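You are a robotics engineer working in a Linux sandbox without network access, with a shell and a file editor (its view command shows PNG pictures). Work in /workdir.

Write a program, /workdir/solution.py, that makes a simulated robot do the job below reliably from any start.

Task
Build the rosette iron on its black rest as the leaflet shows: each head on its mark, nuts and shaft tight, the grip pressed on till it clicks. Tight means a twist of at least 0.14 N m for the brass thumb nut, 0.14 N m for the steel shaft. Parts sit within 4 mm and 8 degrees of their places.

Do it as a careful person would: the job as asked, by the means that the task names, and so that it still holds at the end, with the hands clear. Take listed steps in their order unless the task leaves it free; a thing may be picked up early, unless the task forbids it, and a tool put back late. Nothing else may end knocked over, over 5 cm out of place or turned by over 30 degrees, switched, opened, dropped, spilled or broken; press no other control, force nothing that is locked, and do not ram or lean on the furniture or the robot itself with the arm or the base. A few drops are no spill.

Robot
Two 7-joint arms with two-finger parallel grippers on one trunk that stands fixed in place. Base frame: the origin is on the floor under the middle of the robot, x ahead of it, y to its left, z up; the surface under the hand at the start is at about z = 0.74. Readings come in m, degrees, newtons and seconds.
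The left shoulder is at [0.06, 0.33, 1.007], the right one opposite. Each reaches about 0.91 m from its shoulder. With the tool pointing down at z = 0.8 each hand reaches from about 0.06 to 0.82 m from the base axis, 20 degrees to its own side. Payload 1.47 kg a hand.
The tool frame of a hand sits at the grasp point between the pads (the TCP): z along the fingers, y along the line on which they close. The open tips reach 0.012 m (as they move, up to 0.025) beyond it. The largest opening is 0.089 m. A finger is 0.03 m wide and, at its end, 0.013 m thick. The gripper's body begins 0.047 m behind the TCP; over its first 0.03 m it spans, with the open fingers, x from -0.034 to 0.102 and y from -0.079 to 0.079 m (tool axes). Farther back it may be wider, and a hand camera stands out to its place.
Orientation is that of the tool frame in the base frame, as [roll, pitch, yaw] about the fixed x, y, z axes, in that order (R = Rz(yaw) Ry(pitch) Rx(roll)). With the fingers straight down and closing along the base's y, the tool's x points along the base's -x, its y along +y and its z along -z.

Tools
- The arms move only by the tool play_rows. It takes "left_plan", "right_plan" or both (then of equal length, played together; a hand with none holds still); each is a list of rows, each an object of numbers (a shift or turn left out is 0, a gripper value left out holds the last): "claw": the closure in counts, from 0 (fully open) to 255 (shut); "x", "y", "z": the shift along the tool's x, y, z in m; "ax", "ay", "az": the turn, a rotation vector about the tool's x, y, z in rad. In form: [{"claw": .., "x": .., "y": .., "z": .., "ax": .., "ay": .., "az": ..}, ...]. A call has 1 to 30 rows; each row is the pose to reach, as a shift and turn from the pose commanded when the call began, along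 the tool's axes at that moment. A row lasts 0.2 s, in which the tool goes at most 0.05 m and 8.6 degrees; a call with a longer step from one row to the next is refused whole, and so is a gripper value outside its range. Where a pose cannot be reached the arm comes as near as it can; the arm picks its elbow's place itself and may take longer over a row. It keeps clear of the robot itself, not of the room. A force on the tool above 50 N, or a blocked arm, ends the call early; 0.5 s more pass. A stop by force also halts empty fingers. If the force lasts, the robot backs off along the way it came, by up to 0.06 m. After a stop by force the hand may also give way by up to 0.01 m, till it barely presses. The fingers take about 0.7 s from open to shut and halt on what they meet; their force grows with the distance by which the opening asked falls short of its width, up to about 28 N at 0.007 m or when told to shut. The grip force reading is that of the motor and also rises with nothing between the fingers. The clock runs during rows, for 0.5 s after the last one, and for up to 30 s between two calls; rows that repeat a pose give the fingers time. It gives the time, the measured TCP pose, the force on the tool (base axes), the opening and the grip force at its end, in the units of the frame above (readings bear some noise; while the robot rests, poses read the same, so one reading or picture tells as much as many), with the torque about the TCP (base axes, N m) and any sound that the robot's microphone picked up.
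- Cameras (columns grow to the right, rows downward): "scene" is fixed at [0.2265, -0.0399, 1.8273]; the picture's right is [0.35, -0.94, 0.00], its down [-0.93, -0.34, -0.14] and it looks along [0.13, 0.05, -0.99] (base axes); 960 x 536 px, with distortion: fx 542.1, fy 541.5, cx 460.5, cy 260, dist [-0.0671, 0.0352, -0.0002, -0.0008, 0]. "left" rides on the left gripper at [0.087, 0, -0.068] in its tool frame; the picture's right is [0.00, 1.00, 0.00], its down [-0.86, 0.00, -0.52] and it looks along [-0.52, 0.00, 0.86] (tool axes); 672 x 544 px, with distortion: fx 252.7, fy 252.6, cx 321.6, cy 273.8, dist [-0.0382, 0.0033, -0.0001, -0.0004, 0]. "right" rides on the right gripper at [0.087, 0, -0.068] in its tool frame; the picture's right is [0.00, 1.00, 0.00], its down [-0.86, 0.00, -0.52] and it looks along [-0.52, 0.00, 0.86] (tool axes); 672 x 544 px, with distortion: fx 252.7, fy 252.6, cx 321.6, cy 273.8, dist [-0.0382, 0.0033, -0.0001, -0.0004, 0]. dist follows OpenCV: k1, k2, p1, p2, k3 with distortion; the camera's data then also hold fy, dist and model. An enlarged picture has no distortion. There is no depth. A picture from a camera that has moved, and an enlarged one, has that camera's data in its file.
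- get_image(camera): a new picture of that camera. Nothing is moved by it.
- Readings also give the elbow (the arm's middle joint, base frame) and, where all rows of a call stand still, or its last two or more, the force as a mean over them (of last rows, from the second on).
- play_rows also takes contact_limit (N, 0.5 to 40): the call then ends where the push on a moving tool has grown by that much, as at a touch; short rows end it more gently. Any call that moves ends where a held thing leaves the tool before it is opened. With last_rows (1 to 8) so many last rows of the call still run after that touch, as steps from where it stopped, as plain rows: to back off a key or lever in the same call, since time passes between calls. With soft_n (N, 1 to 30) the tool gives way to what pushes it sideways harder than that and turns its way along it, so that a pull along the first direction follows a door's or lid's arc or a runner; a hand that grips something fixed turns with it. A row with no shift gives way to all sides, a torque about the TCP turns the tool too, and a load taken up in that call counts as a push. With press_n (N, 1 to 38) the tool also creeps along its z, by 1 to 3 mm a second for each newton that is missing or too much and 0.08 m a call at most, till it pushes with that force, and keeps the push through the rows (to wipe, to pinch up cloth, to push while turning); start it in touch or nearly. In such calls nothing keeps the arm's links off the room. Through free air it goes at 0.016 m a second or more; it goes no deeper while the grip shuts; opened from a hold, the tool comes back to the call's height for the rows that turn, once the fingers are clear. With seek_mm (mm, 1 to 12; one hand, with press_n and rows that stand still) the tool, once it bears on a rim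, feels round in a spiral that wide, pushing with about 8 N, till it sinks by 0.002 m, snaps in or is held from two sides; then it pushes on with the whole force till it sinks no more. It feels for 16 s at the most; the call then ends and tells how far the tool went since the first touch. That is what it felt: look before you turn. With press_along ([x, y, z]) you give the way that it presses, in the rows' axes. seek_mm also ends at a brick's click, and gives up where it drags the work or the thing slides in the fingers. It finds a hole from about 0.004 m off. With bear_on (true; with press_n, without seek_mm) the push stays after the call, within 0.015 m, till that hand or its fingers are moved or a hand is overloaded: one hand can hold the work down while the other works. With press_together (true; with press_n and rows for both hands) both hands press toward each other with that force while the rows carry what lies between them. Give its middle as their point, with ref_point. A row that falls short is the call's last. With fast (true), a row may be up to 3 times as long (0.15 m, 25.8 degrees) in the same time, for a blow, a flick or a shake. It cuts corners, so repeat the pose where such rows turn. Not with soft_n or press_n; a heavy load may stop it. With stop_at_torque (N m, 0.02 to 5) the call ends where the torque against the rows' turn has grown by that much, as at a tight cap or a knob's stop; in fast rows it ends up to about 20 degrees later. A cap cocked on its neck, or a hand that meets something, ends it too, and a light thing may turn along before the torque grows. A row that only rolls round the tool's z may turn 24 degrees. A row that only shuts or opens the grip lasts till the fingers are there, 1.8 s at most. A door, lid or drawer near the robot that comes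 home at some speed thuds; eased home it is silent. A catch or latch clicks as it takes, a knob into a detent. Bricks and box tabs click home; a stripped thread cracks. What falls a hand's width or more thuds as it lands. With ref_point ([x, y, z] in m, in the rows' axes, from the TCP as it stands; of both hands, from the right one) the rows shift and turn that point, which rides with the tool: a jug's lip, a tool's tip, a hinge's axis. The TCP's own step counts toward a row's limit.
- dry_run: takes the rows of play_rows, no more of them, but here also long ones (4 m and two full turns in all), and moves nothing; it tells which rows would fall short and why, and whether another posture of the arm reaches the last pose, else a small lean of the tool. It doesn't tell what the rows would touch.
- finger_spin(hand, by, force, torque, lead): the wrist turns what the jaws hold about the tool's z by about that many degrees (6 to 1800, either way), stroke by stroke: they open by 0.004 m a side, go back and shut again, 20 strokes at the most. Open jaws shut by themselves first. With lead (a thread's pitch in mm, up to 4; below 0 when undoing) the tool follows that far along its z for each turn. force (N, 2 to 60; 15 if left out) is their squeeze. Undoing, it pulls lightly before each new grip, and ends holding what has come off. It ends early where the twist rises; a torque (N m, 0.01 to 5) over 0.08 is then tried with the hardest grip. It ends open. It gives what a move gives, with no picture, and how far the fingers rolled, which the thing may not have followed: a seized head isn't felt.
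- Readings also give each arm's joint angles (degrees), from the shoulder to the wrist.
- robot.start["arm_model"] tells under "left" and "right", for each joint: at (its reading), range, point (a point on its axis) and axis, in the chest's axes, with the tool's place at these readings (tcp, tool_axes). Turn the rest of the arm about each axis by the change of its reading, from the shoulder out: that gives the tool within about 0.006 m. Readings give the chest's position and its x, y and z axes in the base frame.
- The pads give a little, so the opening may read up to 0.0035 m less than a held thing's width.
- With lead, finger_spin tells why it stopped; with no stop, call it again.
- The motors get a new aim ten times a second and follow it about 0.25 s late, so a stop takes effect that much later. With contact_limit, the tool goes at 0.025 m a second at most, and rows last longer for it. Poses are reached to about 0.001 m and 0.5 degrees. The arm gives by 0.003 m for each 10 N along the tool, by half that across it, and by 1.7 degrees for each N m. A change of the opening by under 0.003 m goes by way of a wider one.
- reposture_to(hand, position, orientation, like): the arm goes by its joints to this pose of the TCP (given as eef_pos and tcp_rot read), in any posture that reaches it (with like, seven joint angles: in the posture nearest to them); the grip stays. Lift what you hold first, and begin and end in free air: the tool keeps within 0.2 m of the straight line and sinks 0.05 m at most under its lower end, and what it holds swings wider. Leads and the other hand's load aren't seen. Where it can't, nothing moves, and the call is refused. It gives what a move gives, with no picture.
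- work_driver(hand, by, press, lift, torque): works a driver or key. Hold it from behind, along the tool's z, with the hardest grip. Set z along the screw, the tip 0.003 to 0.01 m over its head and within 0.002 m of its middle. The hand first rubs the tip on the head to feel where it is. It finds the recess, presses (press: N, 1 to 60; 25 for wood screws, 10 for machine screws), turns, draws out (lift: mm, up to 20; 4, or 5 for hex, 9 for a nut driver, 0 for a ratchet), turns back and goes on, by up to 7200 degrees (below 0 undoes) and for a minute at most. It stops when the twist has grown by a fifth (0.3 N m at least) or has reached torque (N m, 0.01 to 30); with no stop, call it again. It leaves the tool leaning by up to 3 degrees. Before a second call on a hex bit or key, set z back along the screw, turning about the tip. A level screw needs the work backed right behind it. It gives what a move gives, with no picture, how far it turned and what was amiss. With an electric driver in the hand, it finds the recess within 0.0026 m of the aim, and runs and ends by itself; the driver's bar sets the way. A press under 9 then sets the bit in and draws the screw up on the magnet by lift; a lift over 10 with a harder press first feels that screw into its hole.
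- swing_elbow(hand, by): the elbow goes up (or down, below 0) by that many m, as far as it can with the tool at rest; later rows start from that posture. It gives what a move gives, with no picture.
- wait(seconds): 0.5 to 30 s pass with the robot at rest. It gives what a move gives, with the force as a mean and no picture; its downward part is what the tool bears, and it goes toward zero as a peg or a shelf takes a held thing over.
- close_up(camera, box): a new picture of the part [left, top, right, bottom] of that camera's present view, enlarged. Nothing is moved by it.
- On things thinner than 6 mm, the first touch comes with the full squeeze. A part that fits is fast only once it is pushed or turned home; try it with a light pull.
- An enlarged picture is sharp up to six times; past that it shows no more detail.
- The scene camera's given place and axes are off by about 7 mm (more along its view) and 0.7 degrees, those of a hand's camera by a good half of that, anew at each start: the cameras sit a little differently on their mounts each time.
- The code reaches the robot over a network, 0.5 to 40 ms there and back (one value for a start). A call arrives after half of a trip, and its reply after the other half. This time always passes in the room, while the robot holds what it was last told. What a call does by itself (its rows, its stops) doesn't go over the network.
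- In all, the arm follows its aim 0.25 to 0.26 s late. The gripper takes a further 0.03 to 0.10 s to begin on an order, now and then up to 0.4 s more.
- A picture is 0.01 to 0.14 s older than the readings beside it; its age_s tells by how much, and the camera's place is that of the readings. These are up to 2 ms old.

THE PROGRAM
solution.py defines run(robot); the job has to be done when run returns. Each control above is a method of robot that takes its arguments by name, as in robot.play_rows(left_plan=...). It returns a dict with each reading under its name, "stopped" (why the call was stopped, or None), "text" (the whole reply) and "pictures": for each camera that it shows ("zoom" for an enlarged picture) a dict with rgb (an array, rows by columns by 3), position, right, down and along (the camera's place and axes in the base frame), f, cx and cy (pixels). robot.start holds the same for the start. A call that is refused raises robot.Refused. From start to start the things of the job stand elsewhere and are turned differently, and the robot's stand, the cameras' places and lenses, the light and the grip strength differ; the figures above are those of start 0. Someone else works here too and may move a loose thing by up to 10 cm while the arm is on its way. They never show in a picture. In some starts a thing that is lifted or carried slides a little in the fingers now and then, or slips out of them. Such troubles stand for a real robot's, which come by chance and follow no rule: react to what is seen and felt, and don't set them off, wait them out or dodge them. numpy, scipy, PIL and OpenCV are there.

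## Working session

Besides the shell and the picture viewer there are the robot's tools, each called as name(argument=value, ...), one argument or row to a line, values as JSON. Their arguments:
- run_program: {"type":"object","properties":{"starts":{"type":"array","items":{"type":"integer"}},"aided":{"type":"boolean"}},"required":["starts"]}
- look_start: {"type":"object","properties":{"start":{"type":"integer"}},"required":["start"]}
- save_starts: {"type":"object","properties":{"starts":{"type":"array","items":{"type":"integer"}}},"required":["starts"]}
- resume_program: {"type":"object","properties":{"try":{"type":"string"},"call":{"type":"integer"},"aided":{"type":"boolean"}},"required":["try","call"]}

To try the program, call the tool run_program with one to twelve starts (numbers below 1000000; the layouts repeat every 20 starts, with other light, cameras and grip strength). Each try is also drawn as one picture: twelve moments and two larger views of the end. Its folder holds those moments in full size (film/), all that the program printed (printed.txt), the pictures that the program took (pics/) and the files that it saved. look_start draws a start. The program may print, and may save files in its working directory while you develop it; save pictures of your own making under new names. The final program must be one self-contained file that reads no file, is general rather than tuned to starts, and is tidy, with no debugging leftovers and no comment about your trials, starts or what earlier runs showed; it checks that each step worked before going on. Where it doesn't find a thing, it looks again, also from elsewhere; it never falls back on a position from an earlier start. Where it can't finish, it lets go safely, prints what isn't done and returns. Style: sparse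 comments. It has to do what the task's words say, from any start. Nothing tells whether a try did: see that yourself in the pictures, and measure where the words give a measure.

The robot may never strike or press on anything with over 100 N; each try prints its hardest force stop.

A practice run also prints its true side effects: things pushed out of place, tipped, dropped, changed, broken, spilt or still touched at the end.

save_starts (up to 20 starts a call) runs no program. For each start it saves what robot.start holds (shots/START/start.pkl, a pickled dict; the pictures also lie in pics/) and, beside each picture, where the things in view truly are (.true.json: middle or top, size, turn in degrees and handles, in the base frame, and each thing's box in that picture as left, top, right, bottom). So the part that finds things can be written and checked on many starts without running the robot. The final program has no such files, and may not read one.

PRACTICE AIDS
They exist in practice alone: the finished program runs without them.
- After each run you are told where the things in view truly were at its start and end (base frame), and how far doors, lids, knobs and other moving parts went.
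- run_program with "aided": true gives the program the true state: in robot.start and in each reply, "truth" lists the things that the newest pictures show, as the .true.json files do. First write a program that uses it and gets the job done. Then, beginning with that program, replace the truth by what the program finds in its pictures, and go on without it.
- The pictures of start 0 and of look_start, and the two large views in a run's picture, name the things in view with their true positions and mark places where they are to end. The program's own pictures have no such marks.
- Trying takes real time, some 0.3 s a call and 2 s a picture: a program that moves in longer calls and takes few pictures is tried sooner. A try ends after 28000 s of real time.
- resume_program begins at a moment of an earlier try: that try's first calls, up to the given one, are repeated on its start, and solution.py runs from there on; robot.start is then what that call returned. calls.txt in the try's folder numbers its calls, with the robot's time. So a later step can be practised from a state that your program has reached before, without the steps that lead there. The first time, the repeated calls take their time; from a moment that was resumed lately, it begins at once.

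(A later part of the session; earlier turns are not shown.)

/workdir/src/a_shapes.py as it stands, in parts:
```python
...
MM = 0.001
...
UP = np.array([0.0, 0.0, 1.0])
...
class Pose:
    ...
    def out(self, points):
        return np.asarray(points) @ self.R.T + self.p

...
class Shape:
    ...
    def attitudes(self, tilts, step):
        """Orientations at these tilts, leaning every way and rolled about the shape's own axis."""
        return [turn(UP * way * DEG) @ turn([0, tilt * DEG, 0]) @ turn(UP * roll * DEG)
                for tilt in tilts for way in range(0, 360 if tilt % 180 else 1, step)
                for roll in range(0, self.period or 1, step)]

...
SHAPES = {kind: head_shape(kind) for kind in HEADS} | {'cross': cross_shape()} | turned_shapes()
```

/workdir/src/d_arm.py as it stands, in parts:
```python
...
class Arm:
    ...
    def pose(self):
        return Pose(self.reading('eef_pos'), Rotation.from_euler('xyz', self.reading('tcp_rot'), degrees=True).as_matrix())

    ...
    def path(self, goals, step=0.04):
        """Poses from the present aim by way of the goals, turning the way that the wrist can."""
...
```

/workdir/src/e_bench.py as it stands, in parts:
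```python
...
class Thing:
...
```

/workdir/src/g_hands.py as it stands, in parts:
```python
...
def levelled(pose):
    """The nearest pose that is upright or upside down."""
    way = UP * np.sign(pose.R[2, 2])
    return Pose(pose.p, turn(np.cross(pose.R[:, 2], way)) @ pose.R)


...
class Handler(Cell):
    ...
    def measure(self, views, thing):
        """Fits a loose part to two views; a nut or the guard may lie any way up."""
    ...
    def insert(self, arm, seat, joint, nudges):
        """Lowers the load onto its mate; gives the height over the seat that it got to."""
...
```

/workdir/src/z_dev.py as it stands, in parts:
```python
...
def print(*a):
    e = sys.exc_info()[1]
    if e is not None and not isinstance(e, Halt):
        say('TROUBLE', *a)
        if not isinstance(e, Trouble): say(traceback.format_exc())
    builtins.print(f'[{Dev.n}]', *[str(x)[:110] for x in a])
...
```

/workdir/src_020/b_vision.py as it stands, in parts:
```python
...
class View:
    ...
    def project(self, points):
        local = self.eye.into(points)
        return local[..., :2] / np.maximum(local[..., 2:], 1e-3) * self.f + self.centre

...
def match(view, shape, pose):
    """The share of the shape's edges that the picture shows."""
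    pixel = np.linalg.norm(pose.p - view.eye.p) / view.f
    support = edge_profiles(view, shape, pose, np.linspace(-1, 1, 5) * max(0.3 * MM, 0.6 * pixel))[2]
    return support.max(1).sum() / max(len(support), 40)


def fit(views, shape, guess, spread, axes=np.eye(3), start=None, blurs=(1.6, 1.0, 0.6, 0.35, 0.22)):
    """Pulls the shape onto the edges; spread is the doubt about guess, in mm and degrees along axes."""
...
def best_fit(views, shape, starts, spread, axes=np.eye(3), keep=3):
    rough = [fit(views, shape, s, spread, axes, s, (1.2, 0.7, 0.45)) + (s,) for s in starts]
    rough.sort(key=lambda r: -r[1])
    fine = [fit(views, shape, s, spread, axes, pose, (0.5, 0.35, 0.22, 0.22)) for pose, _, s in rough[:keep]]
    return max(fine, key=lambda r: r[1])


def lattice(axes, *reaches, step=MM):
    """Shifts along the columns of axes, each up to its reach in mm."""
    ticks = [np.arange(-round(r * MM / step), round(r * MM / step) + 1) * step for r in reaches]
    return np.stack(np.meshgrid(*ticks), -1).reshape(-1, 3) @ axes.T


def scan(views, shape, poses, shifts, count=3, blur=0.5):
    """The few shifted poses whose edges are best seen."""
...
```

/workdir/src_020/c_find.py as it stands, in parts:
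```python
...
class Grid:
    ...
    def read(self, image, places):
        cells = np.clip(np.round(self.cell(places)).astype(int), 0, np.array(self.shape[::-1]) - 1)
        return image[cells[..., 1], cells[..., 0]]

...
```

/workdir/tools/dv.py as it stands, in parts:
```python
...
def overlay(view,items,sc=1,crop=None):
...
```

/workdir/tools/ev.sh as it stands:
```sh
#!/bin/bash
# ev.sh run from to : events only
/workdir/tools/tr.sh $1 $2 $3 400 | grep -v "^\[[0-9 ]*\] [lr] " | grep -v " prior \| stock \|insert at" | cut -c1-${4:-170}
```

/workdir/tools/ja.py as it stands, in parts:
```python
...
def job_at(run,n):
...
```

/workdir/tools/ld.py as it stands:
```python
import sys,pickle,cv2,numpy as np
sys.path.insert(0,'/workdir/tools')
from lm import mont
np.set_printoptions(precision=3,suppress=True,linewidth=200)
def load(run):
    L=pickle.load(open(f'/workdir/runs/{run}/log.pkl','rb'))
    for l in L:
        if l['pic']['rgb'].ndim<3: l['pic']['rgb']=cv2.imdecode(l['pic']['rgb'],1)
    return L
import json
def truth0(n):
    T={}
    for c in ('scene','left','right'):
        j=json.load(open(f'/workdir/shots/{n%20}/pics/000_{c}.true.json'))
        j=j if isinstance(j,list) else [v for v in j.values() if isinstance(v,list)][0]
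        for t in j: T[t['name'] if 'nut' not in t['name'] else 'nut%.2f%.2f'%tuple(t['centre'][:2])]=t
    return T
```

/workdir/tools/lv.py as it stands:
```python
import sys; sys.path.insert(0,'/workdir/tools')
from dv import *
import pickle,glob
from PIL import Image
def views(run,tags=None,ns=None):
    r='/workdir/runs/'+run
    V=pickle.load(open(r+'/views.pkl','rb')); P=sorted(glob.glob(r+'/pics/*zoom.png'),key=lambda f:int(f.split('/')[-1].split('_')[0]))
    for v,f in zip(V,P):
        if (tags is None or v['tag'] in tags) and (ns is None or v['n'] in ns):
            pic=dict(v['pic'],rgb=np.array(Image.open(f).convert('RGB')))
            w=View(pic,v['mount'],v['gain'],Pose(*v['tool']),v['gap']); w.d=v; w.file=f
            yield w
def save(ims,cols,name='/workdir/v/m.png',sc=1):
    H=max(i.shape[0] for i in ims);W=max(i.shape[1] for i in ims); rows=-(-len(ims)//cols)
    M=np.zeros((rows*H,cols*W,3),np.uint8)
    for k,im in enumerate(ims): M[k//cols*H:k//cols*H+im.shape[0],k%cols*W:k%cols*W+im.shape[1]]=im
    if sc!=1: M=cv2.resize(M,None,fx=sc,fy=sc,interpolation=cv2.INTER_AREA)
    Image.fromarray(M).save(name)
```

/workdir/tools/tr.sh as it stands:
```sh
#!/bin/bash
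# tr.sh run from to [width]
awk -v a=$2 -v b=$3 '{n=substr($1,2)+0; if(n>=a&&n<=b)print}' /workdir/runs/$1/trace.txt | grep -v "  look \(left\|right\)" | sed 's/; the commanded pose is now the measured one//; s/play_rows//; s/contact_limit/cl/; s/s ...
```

```bash
cd /workdir && cat src/h_job.py
```

```text
# ---------------------------------------------------------------- the leaflet's steps

SHOULDER, CROSS_TOP, HUB_TOP, GUARD_SEAT, GRIP_SEAT = 0.046, 0.004, 0.018, 0.048, 0.059
NUDGES = [np.zeros((1, 2)), np.vstack([[0, 0], polar(1.3 * MM, np.arange(0, 360, 90) * DEG)]),
          polar(2.2 * MM, np.arange(30, 360, 60) * DEG)]

# heights over the seat: where the part first meets its mate, and between which it has gone on
Joint = namedtuple('Joint', 'entry low high')
JOINTS = {kind: Joint(*np.array(heights) * MM) for kind, heights in {
    **dict.fromkeys(HEADS, (4, -3, 1.8)), 'cross': (20, -3, 2), 'nut': (16, 3.2, 9), 'shaft': (12, 2, 9),
    'guard': (47, -3, 2), 'grip': (43, -3, 20)}.items()}

NUT_PITCH, NUT_TURNS, SHAFT_PITCH, SHAFT_TURNS = 1.0 * MM, 6, 1.25 * MM, 4
PUSH, LIFT, SNUG, TIGHT = 14, 6, 0.1, 0.2


def kind_of_part(name):
    return name.split()[-1]


class Job(Handler):
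    def __init__(self, robot):
        super().__init__(robot)
        self.started, self.fast = set(), set()

    def mates(self, name):
        return {'cross': HEADS, 'nut': name.split()[:1], 'shaft': ['cross'], 'guard': ['shaft'],
                'grip': ['shaft']}.get(kind_of_part(name), [])

    def seat(self, name, arm):
        """Where a part ends up, from what is known of its mates."""
        kind, mates = kind_of_part(name), [self.bench.built[mate].pose for mate in self.mates(name)]
        if kind in HEADS:
            return arm.rest * SEATS[kind]
        if kind == 'cross':
            studs = np.array([complex(*pose.p[:2]) for pose in mates])
            yaw = np.angle(-((studs - studs.mean()) ** 4).sum()) / 4 / DEG
            return upright([studs.mean().real, studs.mean().imag, POCKETS + SHOULDER], yaw)
        height = {'nut': CROSS_TOP, 'shaft': HUB_TOP, 'guard': HUB_TOP + GUARD_SEAT, 'grip': HUB_TOP + GRIP_SEAT}[kind]
        return upright([*mates[0].out(0.1 * UP * (kind in ('guard', 'grip')))[:2], POCKETS + SHOULDER + height])

    def locate(self, view, name, spread=(1, 1, 0.2, 0.2, 0.2, 2)):
        """Refreshes the pose of a part that is already built in; tells whether it was seen."""
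        thing = self.bench.built[name]
        pose, score = fit([view], thing.shape, thing.pose, spread, blurs=(1.0, 0.6, 0.35, 0.22))
        if score > 0.6 * PARTS[thing.kind].least:
            thing.pose = pose
        return thing.pose is pose

    def nearest_arm(self, thing, seat):
        arm = min(self.arms, key=lambda arm: self.effort(arm, thing, seat))
        self.take_turn(arm)
        return arm

    def sits(self, thing, seat):
        off, joint = seat.inverse() * thing.pose, JOINTS[thing.kind]
        square = thing.kind not in HEADS or abs(wrap(off.yaw, thing.shape.period)) < 4
        upright_enough = off.tilt < (2.5 if thing.shape.period else 8)
        return square and upright_enough and np.hypot(*off.p[:2]) < 3 * MM and joint.low - MM < off.p[2] < joint.high + MM

    def place(self, name):
        """Puts a part onto its mates and sees that it sits there."""
        kind, bench = kind_of_part(name), self.bench
        seat = self.seat(name, self.arms[0])
        there = [thing for thing in bench.loose if thing.kind == kind and thing.covers(seat.p, 3 * MM)]
        if there:
            arm = self.nearest_arm(there[0], seat)
            self.examine(arm, there[0], seat)
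            if self.sits(there[0], self.seat(name, arm)):
                bench.loose.remove(there[0])
                bench.built[name] = there[0]
                return
        arm = self.fetch(kind, seat)
        seat = self.lower(arm, name)
        thing = self.release(arm)
        view = arm.look(thing.bounds(8 * MM))
        heights = np.arange(thing.pose.p[2], seat.p[2], -2 * MM)[1:] if kind == 'grip' else []
        starts = [thing.pose] + [upright([*seat.p[:2], z]) for z in heights]
        thing.pose, score = best_fit([view], thing.shape, starts, (1.5, 1.5, 0.5, 2, 2, 4))
        if score < 0.6 * PARTS[kind].least or not self.sits(thing, seat):
            bench.loose.append(thing)
            raise Trouble(f'the {kind} does not sit in its place')
        thing.pose = upright([*thing.pose.p[:2], (seat if thing.shape.period else thing.pose).p[2]], thing.pose.yaw)
        bench.built[name] = thing

    def lower(self, arm, name):
        """Brings the load to its seat and gives the seat; the hand still holds it."""
        kind = arm.load.kind
        joint, mates = JOINTS[kind], self.mates(name)
        for nudges in NUDGES:
            seat = self.placing(arm, self.seat(name, arm))
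            things = [self.bench.built[mate] for mate in mates] or [Thing(kind, seat)]
            view = self.present(arm, seat, joint.entry + 0.034, np.vstack([thing.bounds(0) for thing in things]))
            for mate in mates:
                self.locate(view, mate)
            if askew(arm.load.pose) > 32 or abs(arm.gap - PARTS[kind].width * MM) > 5 * MM:
                raise Trouble(f'the {kind} has shifted in the fingers')
            seat = self.placing(arm, self.seat(name, arm))
            self.arms[0].clicked = self.arms[1].clicked = False
            height = self.insert(arm, seat, joint, nudges)
            if joint.low < height < joint.high:
                return seat
            arm.move(arm.aim.raised(max(joint.entry + 0.01 - height, 0.002)), step=0.02, settle=0)
            if kind == 'nut' and height < joint.low:
                arm.load.pose = arm.load.pose * Pose(UP * arm.load.shape.height, np.diag([1.0, -1, -1]))
                raise Trouble('the nut did not catch the thread; it may be upside down')
        raise Trouble(f'the {kind} did not go on')

    def straddle(self, name, height, width, lean=0, shift=0, orbit=0):
        """Brings an open hand round a built part, the tips about this height over its seat."""
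        thing = self.bench.built[name]
        arm = self.nearest_arm(thing, thing.pose)
        thing.failures.append(arm.hand)
        hand = pointing_down([0, 0, 0], 0, lean) * Pose(np.array([shift, 0, 4 * MM - finger_tip(width)]) - arm.jaws)
        opening, seat = width + 0.01, self.seat(name, arm).raised(height + 4 * MM)

        def make(yaw):
            ends = [seat.spun(yaw - way) * hand for way in (0, orbit)]
            roomy = all(arm.spare_reach(self.short_of(tool, thing)) > 0.01 and abs(arm.twist(tool)) < 150 for tool in ends)
            return ends[0] if roomy and arm.posture(ends[1]) is not None else None

        now = split_turn(arm.aim.R)[0]
        options = [(abs(swing) / 200, now + swing) for swing in range(-180, 180, 15)]
        swept = [(hand.inverse() * upright([0, 0, 0], -share * orbit) * hand).out(BODY) for share in (0, 0.33, 0.67, 1)]
        tool = self.choose(arm, options, np.vstack(swept), thing, make)
        self.go_near(arm, self.short_of(tool, thing) * Pose([0, 0, -0.012]), opening)
        view = arm.look(np.vstack([self.bench.built[other].bounds(0) for other in (name, *self.mates(name))]))
        for mate in self.mates(name):
            self.locate(view, mate)
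        centre = self.seat(name, arm).p + UP * (height + 4 * MM)
        tool = Pose(tool.p + centre - seat.p, tool.R)
        above = self.short_of(tool, thing)
        arm.move(above)
        if arm.touch(tool, 5, 3 * MM) and np.linalg.norm(arm.pose.p - tool.p) > 1.5 * MM:
            arm.move(above, step=0.02)
            raise Trouble(f'the fingers did not get round the {thing.kind}')
        thing.failures.pop()
        span = (arm.twist(tool) - orbit, arm.twist(tool)) if lean else (-150, 150)
        return arm, Stance(centre, hand.inverse().p, np.round(hand.R.T @ -UP, 9), opening, *span)

    def run_down(self, arm, stance, degrees, pitch):
        strokes = int(np.ceil(degrees / 300))
        for _ in range(strokes):
            if arm.drive(stance, degrees / strokes, 24, PUSH, pitch, SNUG):
                break

    def pull_tight(self, arm, stance, stroke, push):
        """Turns on slowly till the twist is felt, and felt again at once."""
        for limit in [TIGHT] * 3 + [0.85 * TIGHT] * 5:
            if arm.drive(stance, stroke, stroke / 26, push, 0, limit) and arm.drive(stance, 39, 3, push, 0, limit):
                return
        raise Trouble('the thread does not come tight')

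    def head_error(self, arm, head):
        """How far a head is turned off its mark, anticlockwise."""
        thing = self.bench.built[head]
        view = arm.look(thing.bounds(3 * MM))
        spun = [thing.pose.spun(yaw) for yaw in range(0, thing.shape.period, 3)]
        starts = scan([view], thing.shape, spun, lattice(np.eye(3), 1, 1, 0))
        pose, score = best_fit([view], thing.shape, starts, (1, 1, 0.2, 0.2, 0.2, 4))
        if score < 0.2:
            raise Trouble(f'the {head} head is not seen')
        thing.pose = pose
        return wrap(pose.yaw - arm.rest.yaw, thing.shape.period)

    def true_up(self, arm, head, stance):
        """Turns a head onto its mark by its loose nut, which it follows when slightly lifted."""
        error, follows = self.head_error(arm, head) - 0.8, 1.0
        for _ in range(8):
            if abs(error) < 2.2:
                break
            stroke = np.clip(error / follows, -130, 50)
            stance = stance._replace(centre=np.r_[self.bench.built[head].pose.p[:2], stance.centre[2]])
            arm.drive(stance, stroke, max(3, abs(stroke) / 25), -LIFT, 0, SNUG if stroke > 0 else None)
            before, error = error, self.head_error(arm, head) - 0.8
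            follows = np.clip((before - error) / stroke, 0.7 * follows, 1)

    def tighten_nut(self, name):
        """The head tends to turn along, so it is turned back before the nut is pulled tight."""
        head, nut = name.split()[0], self.bench.built[name]
        arm, stance = self.straddle(name, 4 * MM, PARTS['nut'].width * MM)
        if name not in self.started:
            self.started.add(name)
            self.run_down(arm, stance, 360 * NUT_TURNS - 80, NUT_PITCH)
        for _ in range(4):
            self.true_up(arm, head, stance)
            self.pull_tight(arm, stance, 108, PUSH)
            if abs(self.head_error(arm, head)) < 4:
                self.fast.add(name)
                break
            arm.drive(stance, -70, 4, PUSH)
        nut.pose = self.seat(name, arm)
        self.withdraw(arm, nut)
        if name not in self.fast:
            raise Trouble(f'the {head} head does not stay on its mark')

    def tighten_shaft(self, name):
        """Runs it down by the stem, then takes the knurled foot from aslant, where the fingers have more purchase."""
        shaft = self.bench.built[name]
        arm, stance = self.straddle(name, 42 * MM, PARTS['shaft'].width * MM)
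        self.run_down(arm, stance, 360 * SHAFT_TURNS + 360, SHAFT_PITCH)
        shaft.pose = self.seat(name, arm)
        self.withdraw(arm, shaft)
        arm, stance = self.straddle(name, 4 * MM, 23 * MM, -36, 7 * MM, 54)
        self.pull_tight(arm, stance, 54, 0)
        self.fast.add(name)
        self.withdraw(arm, shaft)

    def press_grip(self, name):
        """Presses on the grip's top, unless it has already clicked home in the fingers."""
        grip = self.bench.built[name]
        if self.clicked() and grip.pose.p[2] < self.seat(name, self.arms[0]).p[2] + 3 * MM:
            self.fast.add(name)
            return
        arm = self.nearest_arm(grip, grip.pose)
        seat = self.seat(name, arm)
        top = pointing_down(seat.p + UP * (grip.shape.height + finger_tip(0)), split_turn(arm.aim.R)[0])
        self.go_near(arm, top.raised(JOINTS['grip'].high + 0.012))
        arm.grip()
        for force in (6, 12, 20):
            felt = arm.touch(top.raised(-0.018), force, MM)
            if felt and abs(arm.pose.p[2] - top.p[2]) < 3 * MM and (self.clicked() or force == 20):
                self.fast.add(name)
                break
        arm.move(top.raised(0.04), step=0.02)
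        if name not in self.fast:
            raise Trouble('the grip did not click home')

    def clicked(self):
        return any(arm.clicked for arm in self.arms)

    def steps(self):
        """(what, method, part, where it is noted once done), in the leaflet's order."""
        built, fast = self.bench.built, self.fast
        steps = [(f'the {kind} head on its mark', self.place, kind, built) for kind in HEADS]
        steps += [('the cross on the studs', self.place, 'cross', built)]
        for head in sorted(HEADS, key=lambda kind: self.spare(self.arms[1], (self.bench.rest * SEATS[kind]).p)):
            steps += [(f'a nut on the {head} head', self.place, f'{head} nut', built),
                      (f'the nut on the {head} head tight', self.tighten_nut, f'{head} nut', fast)]
        return steps + [('the shaft on the cross', self.place, 'shaft', built),
                        ('the shaft tight', self.tighten_shaft, 'shaft', fast),
                        ('the guard on the shaft', self.place, 'guard', built),
                        ('the grip on the shaft', self.place, 'grip', built),
                        ('the grip pressed home', self.press_grip, 'grip', fast)]

    def recover(self, name):
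        """Frees the hands after a trouble, and looks for what has fallen."""
        for arm in self.arms:
            if arm.load:
                load, arm.load = arm.load, None
                arm.grip()
                if arm.gap > 3 * MM:
                    arm.load = load
                    self.set_down(arm, self.bench.rest)
                else:
                    self.after_fall(arm, name, Thing(load.kind, arm.pose * load.pose))

    def after_fall(self, arm, name, thing):
        bench, kind = self.bench, thing.kind
        start, end = arm.trail[0], thing.middle
        if bench.on_rest(end, 0.06):
            view = self.look_over(arm, bench.rest.p, 0.27, split_turn(arm.aim.R)[0])
            seat = upright(self.seat(name, arm).p, thing.pose.yaw)
            rise = JOINTS[kind].entry / 2
            starts = scan([view], thing.shape, [seat.raised(rise)], lattice(np.eye(3), 4, 4, rise / MM + 2))
            self.admit(Search(view, bench), Thing(kind, best_fit([view], thing.shape, starts, (3, 3, 3, 4, 4, 6))[0]))
            if 'cross' not in bench.built:
                self.check_heads(arm, view)
            self.take_stock(view, kind)
        if bench.lacks(kind):
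            self.look_for(arm, kind, [start + share * (end - start) for share in (0.1, 0.55, 1, 1.4)])

    def check_heads(self, arm, view):
        for kind in [kind for kind in HEADS if kind in self.bench.built]:
            head = self.bench.built[kind]
            if not (self.locate(view, kind, (2, 2, 0.5, 2, 2, 4)) and self.sits(head, self.seat(kind, arm))):
                self.bench.loose.append(self.bench.built.pop(kind))

    def build(self):
        """Works through the steps; gives those that are not done."""
        steps, failures = self.steps(), Counter()
        while todo := [step for step in steps if step[2] not in step[3]]:
            what, method, name, _ = todo[0]
            if failures[what] >= 14:
                break
            try:
                self.recover(name)
                method(name)
            except Exception as trouble:
                print(f'{what}: {trouble}')
                failures[what] += 7 if isinstance(trouble, Lost) else 1
        return [step[0] for step in todo]

    def clear_hands(self):
        for arm in self.arms:
            for _ in range(2):
                with suppress(Exception):
                    if arm.load:
                        self.set_down(arm, self.bench.rest)
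            with suppress(Exception):
                if arm.load:
                    arm.touch(arm.aim.raised(BENCH - arm.aim.p[2]), 3, 4 * MM)
                    self.release(arm)
            for _ in range(2):
                with suppress(Exception):
                    if np.linalg.norm(arm.aim.p - arm.home.p) > 0.01:
                        self.travel(arm, arm.home)


def run(robot):
    job = Job(robot)
    for _ in range(3):
        try:
            job.set_up()
            break
        except Exception as trouble:
            print(f'Looking round: {trouble}')
    else:
        print('Not done: no part of the iron is built.')
        return
    left = job.build()
    job.clear_hands()
    print(f'Not done: {"; ".join(left)}.' if left else 'The iron is built.')
```

```bash
cd /workdir && cat tools/dv.py; timeout 100 python3 -c "
import sys; sys.path.insert(0,'tools')
from lv import *
V=[v for v in views('021_start66') if 321<=v.d['n']<=336]
print([(v.d['n'],v.d['tag']) for v in V])
save([v.picture['rgb'] for v in V[:6]],3,sc=0.7)
"
```

```text
import sys; sys.path.insert(0,'/workdir/tools')
from ld import *
import glob
for f in sorted(glob.glob('/workdir/src/[a-y]_*.py')): exec(compile(open(f).read(),f,'exec'))
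def overlay(view,items,sc=1,crop=None):
    im=cv2.resize(view.picture['rgb'],None,fx=sc,fy=sc,interpolation=cv2.INTER_CUBIC).copy()
    for shape,pose in items:
        P,N,S=edge_profiles(view,shape,pose,np.linspace(-1,1,5)*0.3e-3)
        for uv,s in zip((view.project(P)+0.5)*sc-0.5,S.max(1) if len(P) else []):
            cv2.circle(im,tuple(np.round(uv*16).astype(int)),14,(0,255,255) if s>0.3 else (255,0,255),-1,cv2.LINE_AA,4)
    if crop:
        shape,pose=items[0]; u,v=(view.project(pose.out([0,0,shape.height/3]))*sc).astype(int); c=crop//2
        im=cv2.copyMakeBorder(im,c*2,c*2,c*2,c*2,0); u=int(np.clip(u,-c,672*sc+c-1)); v=int(np.clip(v,-c,544*sc+c-1)); im=im[v+c:v+3*c,u+c:u+3*c]
    return im
def kind_of(n):
    for k in list(HEADS)+['cross','nut','shaft','guard','grip']:
        if k in n: return k
[(323, 'look_over'), (326, 'look_over'), (328, 'look_over'), (330, 'look_over'), (332, 'look_over'), (334, 'look_over'), (336, 'look_over')]
```

View /workdir/v/m.png

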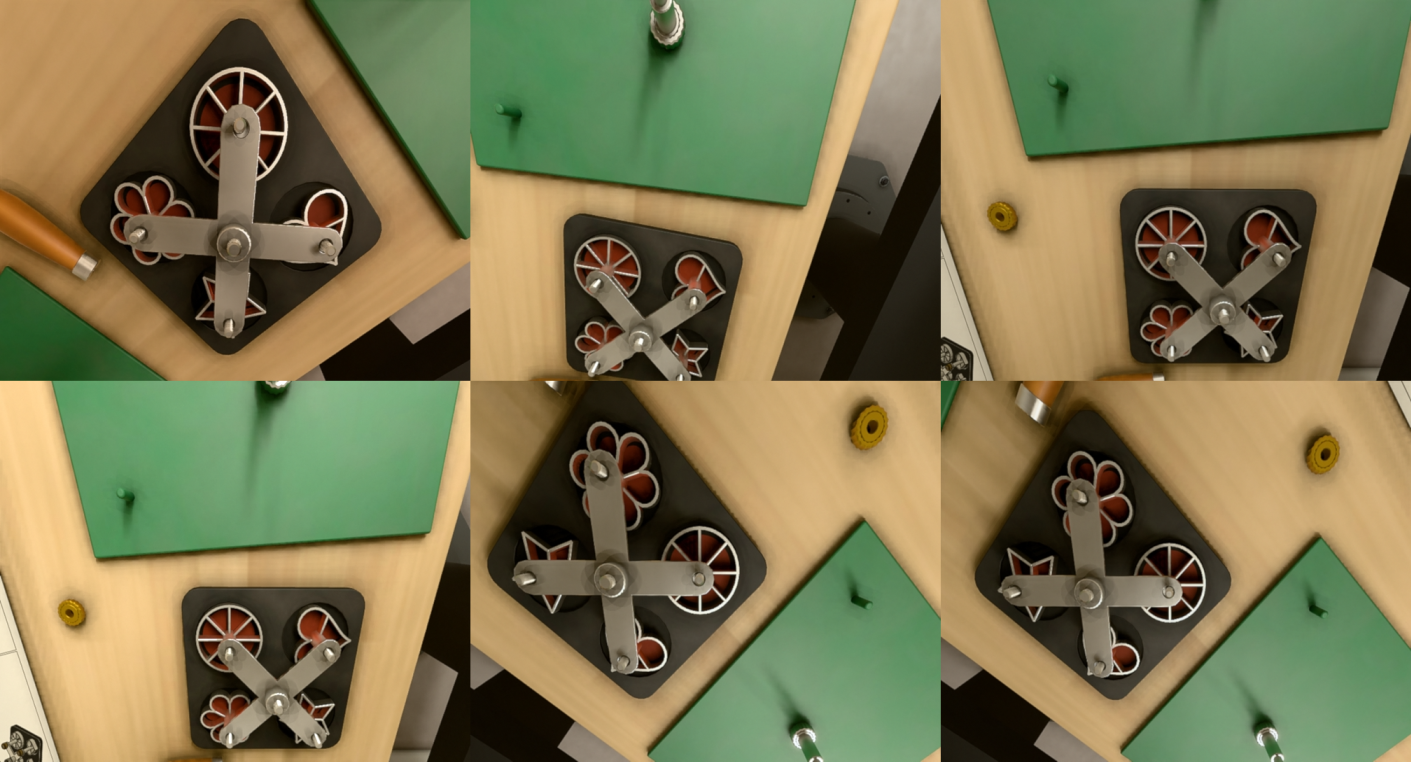

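```bash
cd /workdir && cat > tools/t_meas.py <<'E'
import sys; sys.path.insert(0,'/workdir/tools')
from ja import *
run=sys.argv[1]; kind=sys.argv[2]; ims=[]
for n in map(int,sys.argv[3:]):
    V=[v for v in views(run,None,range(n-4,n+1))][-2:]
    j=job_at(run,0+V[-1].d['n']) if 0 else None
    d=V[-1].d
    class B: 
        def on_rest(s,p): return False
    h=Handler.__new__(Handler); h.bench=B()
    T=[Thing(k,Pose(p,R_),s) for k,p,R_,s in d['loose'] if k==kind]
    t=min(T,key=lambda t:np.linalg.norm(V[-1].project(t.middle)-[336,272]))
    tr=min([x for x in d['truth'] if kind in x['name']],key=lambda x:np.linalg.norm(t.middle-x['centre']))
    t0=time.time(); pose,score=h.measure(V,t)
    print(n,[v.d['tag'] for v in V],'guess',np.round(t.middle*1e3,1),round(t.pose.tilt),'->',np.round(Thing(kind,pose).middle*1e3,1),round(pose.tilt),round(score,2),'truth',tr['centre'],tr['tilt'],f'{time.time()-t0:.1f}s')
    for v in V:
        sc=max(1,int(round(260/(v.f*0.03/np.linalg.norm(v.eye.p-pose.p)))))
        ims.append(overlay(v,[(SHAPES[kind],pose)],sc,340))
        u,w=(v.project(pose.out([0,0,0.004]))*sc).astype(int); im=cv2.copyMakeBorder(cv2.resize(v.picture['rgb'],None,fx=sc,fy=sc,interpolation=cv2.INTER_CUBIC),340,340,340,340,0); ims.append(im[w+170:w+510,u+170:u+510])
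save(ims,4)
E
timeout 200 python3 tools/t_meas.py 021_start66 nut 269 288 300 436
```

```text
269 ['look_over', 'examine'] guess [ 574.2 -425.5  749.9] 0 -> [ 576.  -426.3  751.5] 76 0.26 truth [0.574, -0.432, 0.75] 90 3.6s
288 ['look_over', 'examine'] guess [ 659.7 -428.5  749.8] 0 -> [ 658.9 -428.1  743.7] 0 0.4 truth [0.659, -0.428, 0.746] 180 4.0s
300 ['look_over', 'examine'] guess [ 660.  -428.7  749.8] 0 -> [ 659.3 -428.5  744.6] 0 0.41 truth [0.659, -0.429, 0.746] 180 3.8s
436 ['look_over', 'examine'] guess [ 658.7 -424.8  749.3] 0 -> [ 658.9 -425.5  745.6] 180 0.56 truth [0.66, -0.426, 0.748] 171 3.7s
```

View /workdir/v/m.png

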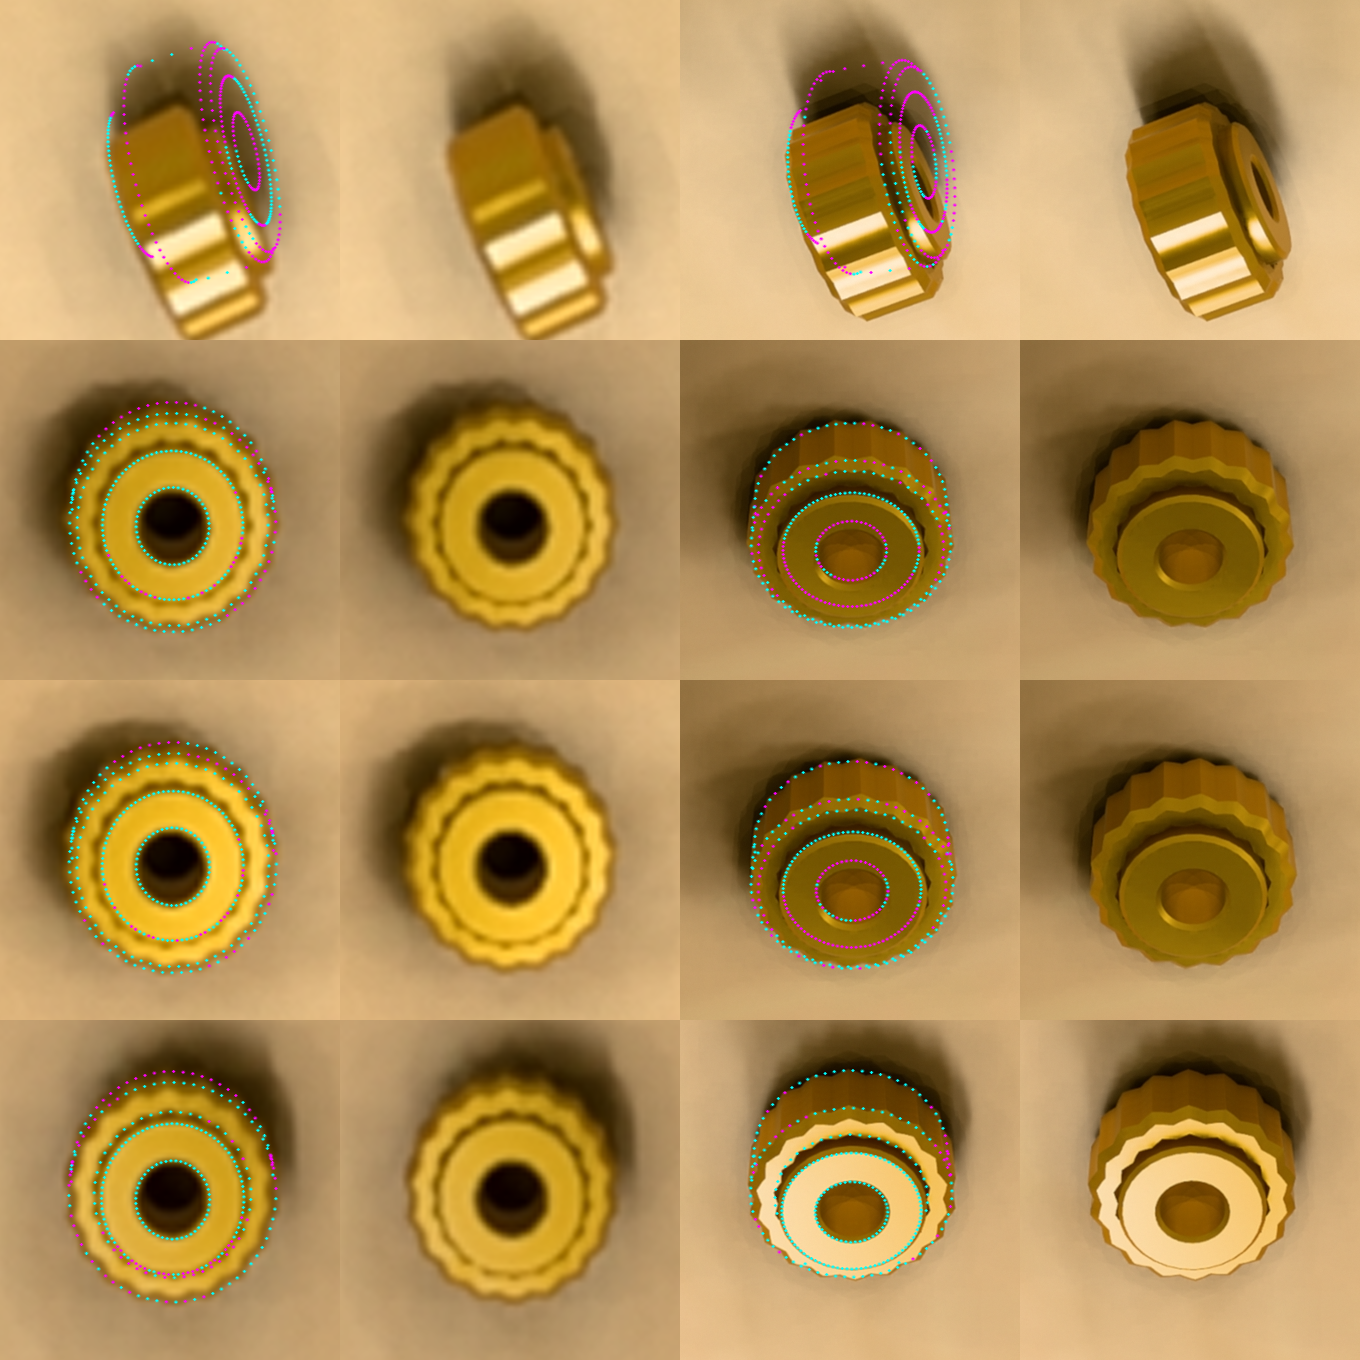

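```bash
cd /workdir && tools/ev.sh 021_start66 0 1100 170 | grep "measure nut" | awk '{print $1,$2,$10,$11,$12,$13,$14,$NF}' | tr '\n' ';' | cut -c1-3500; timeout 200 python3 tools/t_meas.py 021_start66 nut 256 359 374 451
```

```text
[256 582] -140.2 tilt 0.0 score 0.40 0;[269 608] yaw -5.5 tilt 76.0 score 90;[288 649] -19.9 tilt 0.0 score 0.40 180;[300 670] -101.3 tilt 0.0 score 0.41 180;[359 810] 0.1 tilt 0.0 score 0.43 0;[374 847] 0.0 tilt 0.0 score 0.56 0;[387 876] 0.1 tilt 0.0 score 0.59 0;[399 905] 60.2 tilt 0.0 score 0.55 0;[412 935] -0.1 tilt 0.0 score 0.58 0;[424 965] 49.6 tilt 0.0 score 0.55 0;[436 994] 179.9 tilt 180.0 score 0.56 171;[451 1034] 73.5 tilt 90.8 score 0.39 90;[468 1073] -119.6 tilt 0.0 score 0.42 0;[482 1111] 79.4 tilt 0.0 score 0.56 0;[495 1147] tilt 0.0 score 0.41 ERR 0;[507 1181] 120.2 tilt 0.0 score 0.57 0;[519 1211] yaw 40.6 tilt 0.0 score 0;[532 1244] tilt 0.0 score 0.37 ERR 0;[550 1286] tilt 0.0 score 0.39 ERR 0;[562 1316] tilt 0.0 score 0.38 ERR 0;[574 1345] tilt 0.0 score 0.37 ERR 0;[586 1374] tilt 0.0 score 0.37 ERR 0;[598 1404] 0.6 tilt 0.0 score 0.37 0;[610 1432] tilt 0.0 score 0.39 ERR 0;[622 1461] tilt 0.0 score 0.52 ERR 0;[634 1491] tilt 0.0 score 0.38 ERR 0;[646 1520] tilt 0.0 score 0.37 ERR 0;[658 1548] tilt 0.0 score 0.37 ERR 0;[670 1578] tilt 0.0 score 0.39 ERR 0;[682 1607] tilt 0.0 score 0.38 ERR 0;[694 1637] tilt 0.0 score 0.38 ERR 0;[706 1666] tilt 0.0 score 0.37 ERR 0;[718 1694] tilt 0.0 score 0.39 ERR 0;[730 1722] tilt 0.0 score 0.38 ERR 0;[742 1752] 0.2 tilt 0.0 score 0.38 0;[754 1782] tilt 0.0 score 0.38 ERR 0;[766 1811] tilt 0.0 score 0.37 ERR 0;[778 1841] tilt 0.0 score 0.36 ERR 0;[790 1871] tilt 0.0 score 0.37 ERR 0;[802 1899] tilt 0.0 score 0.37 ERR 0;[814 1928] tilt 0.0 score 0.40 ERR 0;[826 1957] tilt 0.0 score 0.37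 ERR 0;[838 1985] 20.8 tilt 0.0 score 0.37 0;[850 2013] tilt 0.0 score 0.39 ERR 0;[862 2043] tilt 0.0 score 0.38 ERR 0;[874 2074] tilt 0.0 score 0.37 ERR 0;[886 2104] tilt 0.0 score 0.39 ERR 0;[898 2133] tilt 0.0 score 0.38 ERR 0;[910 2163] tilt 0.0 score 0.39 ERR 0;[922 2192] tilt 0.0 score 0.40 ERR 0;[934 2221] tilt 0.0 score 0.38 ERR 0;[946 2251] tilt 0.0 score 0.39 ERR 0;[958 2281] tilt 0.0 score 0.37 ERR 0;[1008 2384] -117.9 tilt 0.0 score 0.59 0;
256 ['look_over', 'examine'] guess [ 526.5 -426.3  749.7] 0 -> [ 526.  -425.9  745.6] 0 0.4 truth [0.527, -0.426, 0.746] 0 4.2s
359 ['look_over', 'examine'] guess [ 346.8 -408.8  749.7] 0 -> [ 346.5 -408.2  745.7] 0 0.43 truth [0.347, -0.408, 0.746] 0 4.6s
374 ['look_over', 'examine'] guess [ 430.9 -417.4  749.5] 0 -> [ 430.6 -417.7  746.6] 0 0.56 truth [0.431, -0.418, 0.746] 0 4.4s
451 ['look_over', 'examine'] guess [ 625.6 -467.7  750.1] 0 -> [ 622.3 -471.4  749. ] 91 0.39 truth [0.623, -0.472, 0.75] 90 3.5s
```

View /workdir/v/m.png

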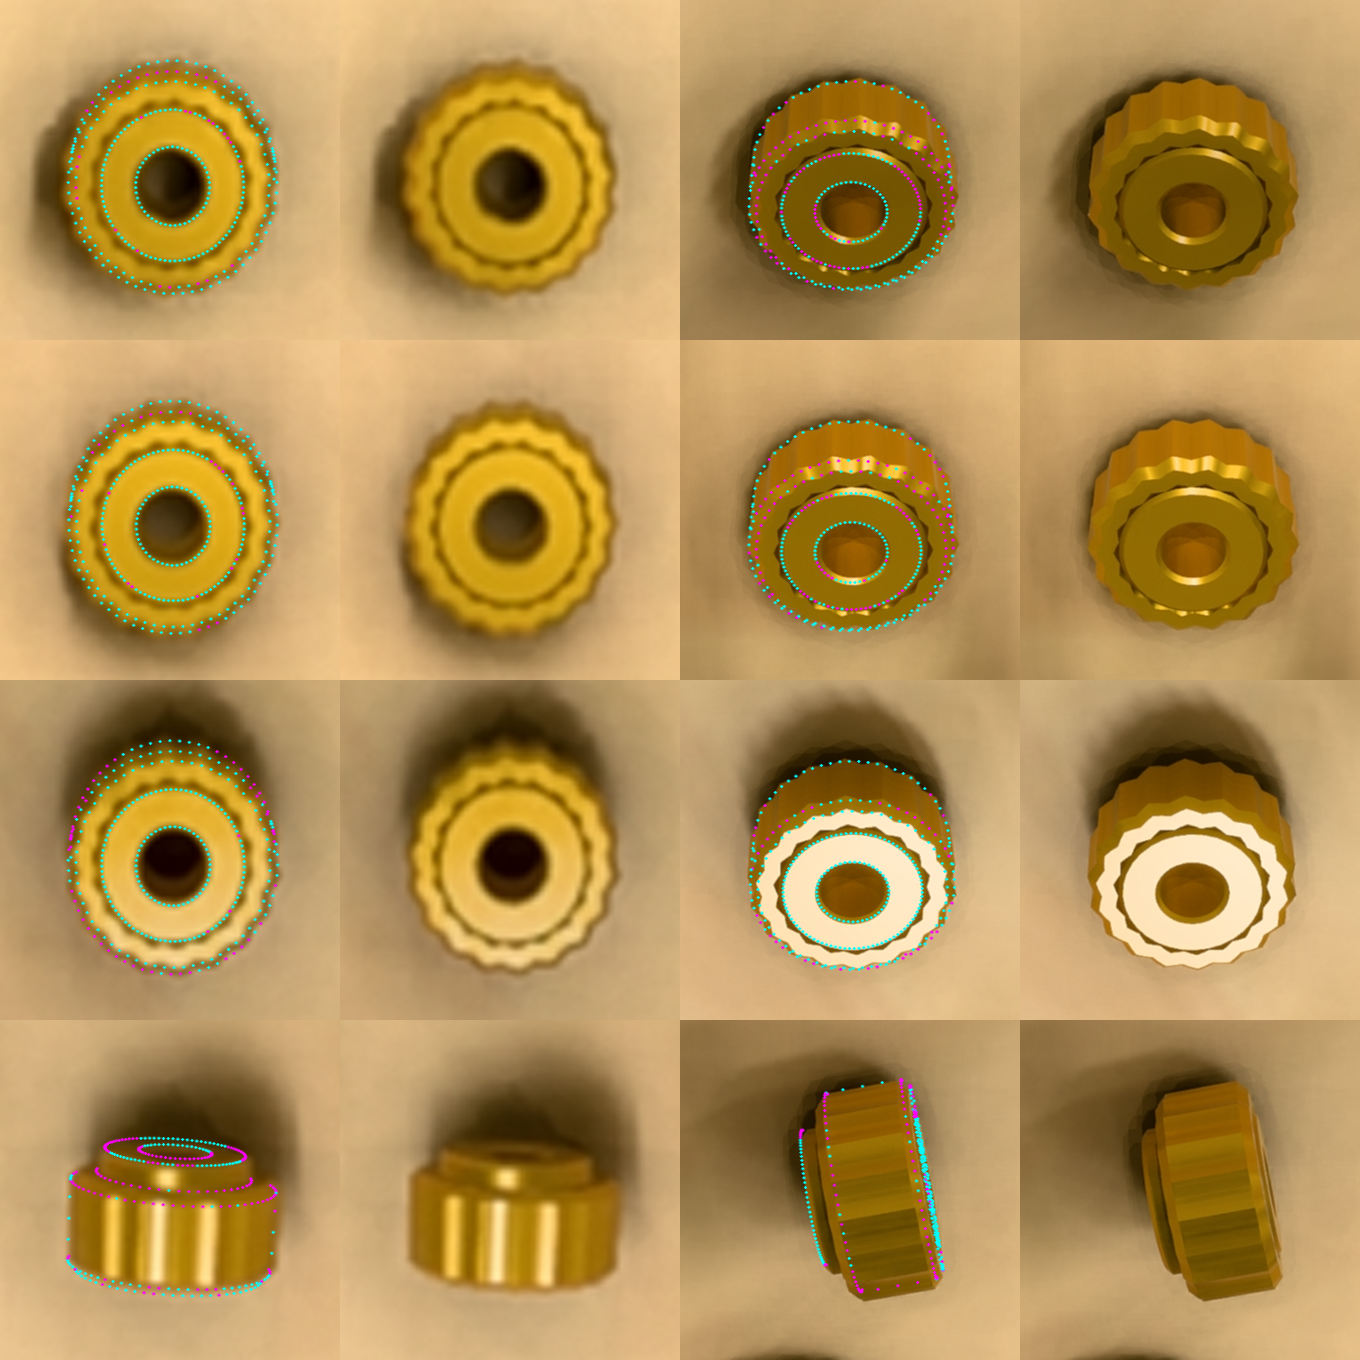

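```bash
cd /workdir && cat > tools/nutset.py <<'E'
import sys; sys.path.insert(0,'/workdir/tools')
from lv import *
import re
def pairs(run,kind='nut'):
    ns=[int(m.group(1)) for m in re.finditer(r'\[(\d+) \d+\]   measure '+kind,open(f'/workdir/runs/{run}/trace.txt').read())]
    return ns
def case(run,n,kind='nut'):
    V=[v for v in views(run,None,range(n-6,n+1))][-2:]
    d=V[-1].d
    T=[Thing(k,Pose(p,R_),s) for k,p,R_,s in d['loose'] if k==kind]
    t=min(T,key=lambda t:np.linalg.norm(V[-1].project(t.middle)-[336,272]))
    tr=min([x for x in d['truth'] if kind in x['name']],key=lambda x:np.linalg.norm(t.middle-x['centre']))
    return V,t,tr
E
cat > /tmp/a.py <<'E'
import sys; sys.path.insert(0,'/workdir/tools')
from nutset import *
shape=SHAPES['nut']; ims=[]
for n in (288,300,436,256,359,374,468,495,532,550):
    V,t,tr=case('021_start66',n)
    out=[]
    for R in shape.attitudes((0,180),360):
        g=Pose(t.middle,R)*Pose(-UP*shape.height/2)
        starts=[g]+scan(V,shape,[g],lattice(np.eye(3),4.5,4.5,7.5,step=1.5*MM),2,0.7)
        pose,score=best_fit(V,shape,starts,(4,4,4,8,8,8),keep=2)
        tl=pose.tilt
        pose,score=fit(V,shape,levelled(pose),(2,2,2,.01,.01,3),blurs=(0.7,0.5,0.35,0.22))
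        out.append(f'{tl:.0f} {score:.2f} ({match(V[0],shape,pose):.2f} {match(V[1],shape,pose):.2f}) z {Thing("nut",pose).lowest*1e3:.1f}')
        if n in (288,436,256):
            for v in V:
                sc=max(1,int(round(260/(v.f*0.03/np.linalg.norm(v.eye.p-pose.p))))); ims.append(overlay(v,[(shape,pose)],sc,340))
    print(n,tr['tilt'],' | '.join(out))
save(ims,4)
E
timeout 300 python3 /tmp/a.py
```

```text
288 180 7 0.40 (0.54 0.35) z 737.7 | 177 0.38 (0.49 0.35) z 740.1
300 180 7 0.40 (0.54 0.35) z 738.6 | 176 0.40 (0.49 0.37) z 740.7
436 171 8 0.47 (0.53 0.45) z 739.9 | 177 0.56 (0.47 0.59) z 739.6
256 0 1 0.39 (0.56 0.34) z 739.6 | 175 0.37 (0.55 0.31) z 739.7
359 0 1 0.42 (0.57 0.38) z 739.7 | 176 0.39 (0.56 0.34) z 739.8
374 0 2 0.56 (0.51 0.57) z 740.6 | 170 0.49 (0.47 0.49) z 740.7
468 0 1 0.41 (0.52 0.37) z 739.6 | 178 0.38 (0.51 0.34) z 739.9
495 0 0 0.41 (0.45 0.39) z 739.5 | 175 0.36 (0.44 0.33) z 739.6
532 0 2 0.37 (0.40 0.36) z 739.3 | 172 0.32 (0.40 0.29) z 739.1
550 0 1 0.39 (0.38 0.39) z 739.6 | 175 0.34 (0.37 0.33) z 739.7
```

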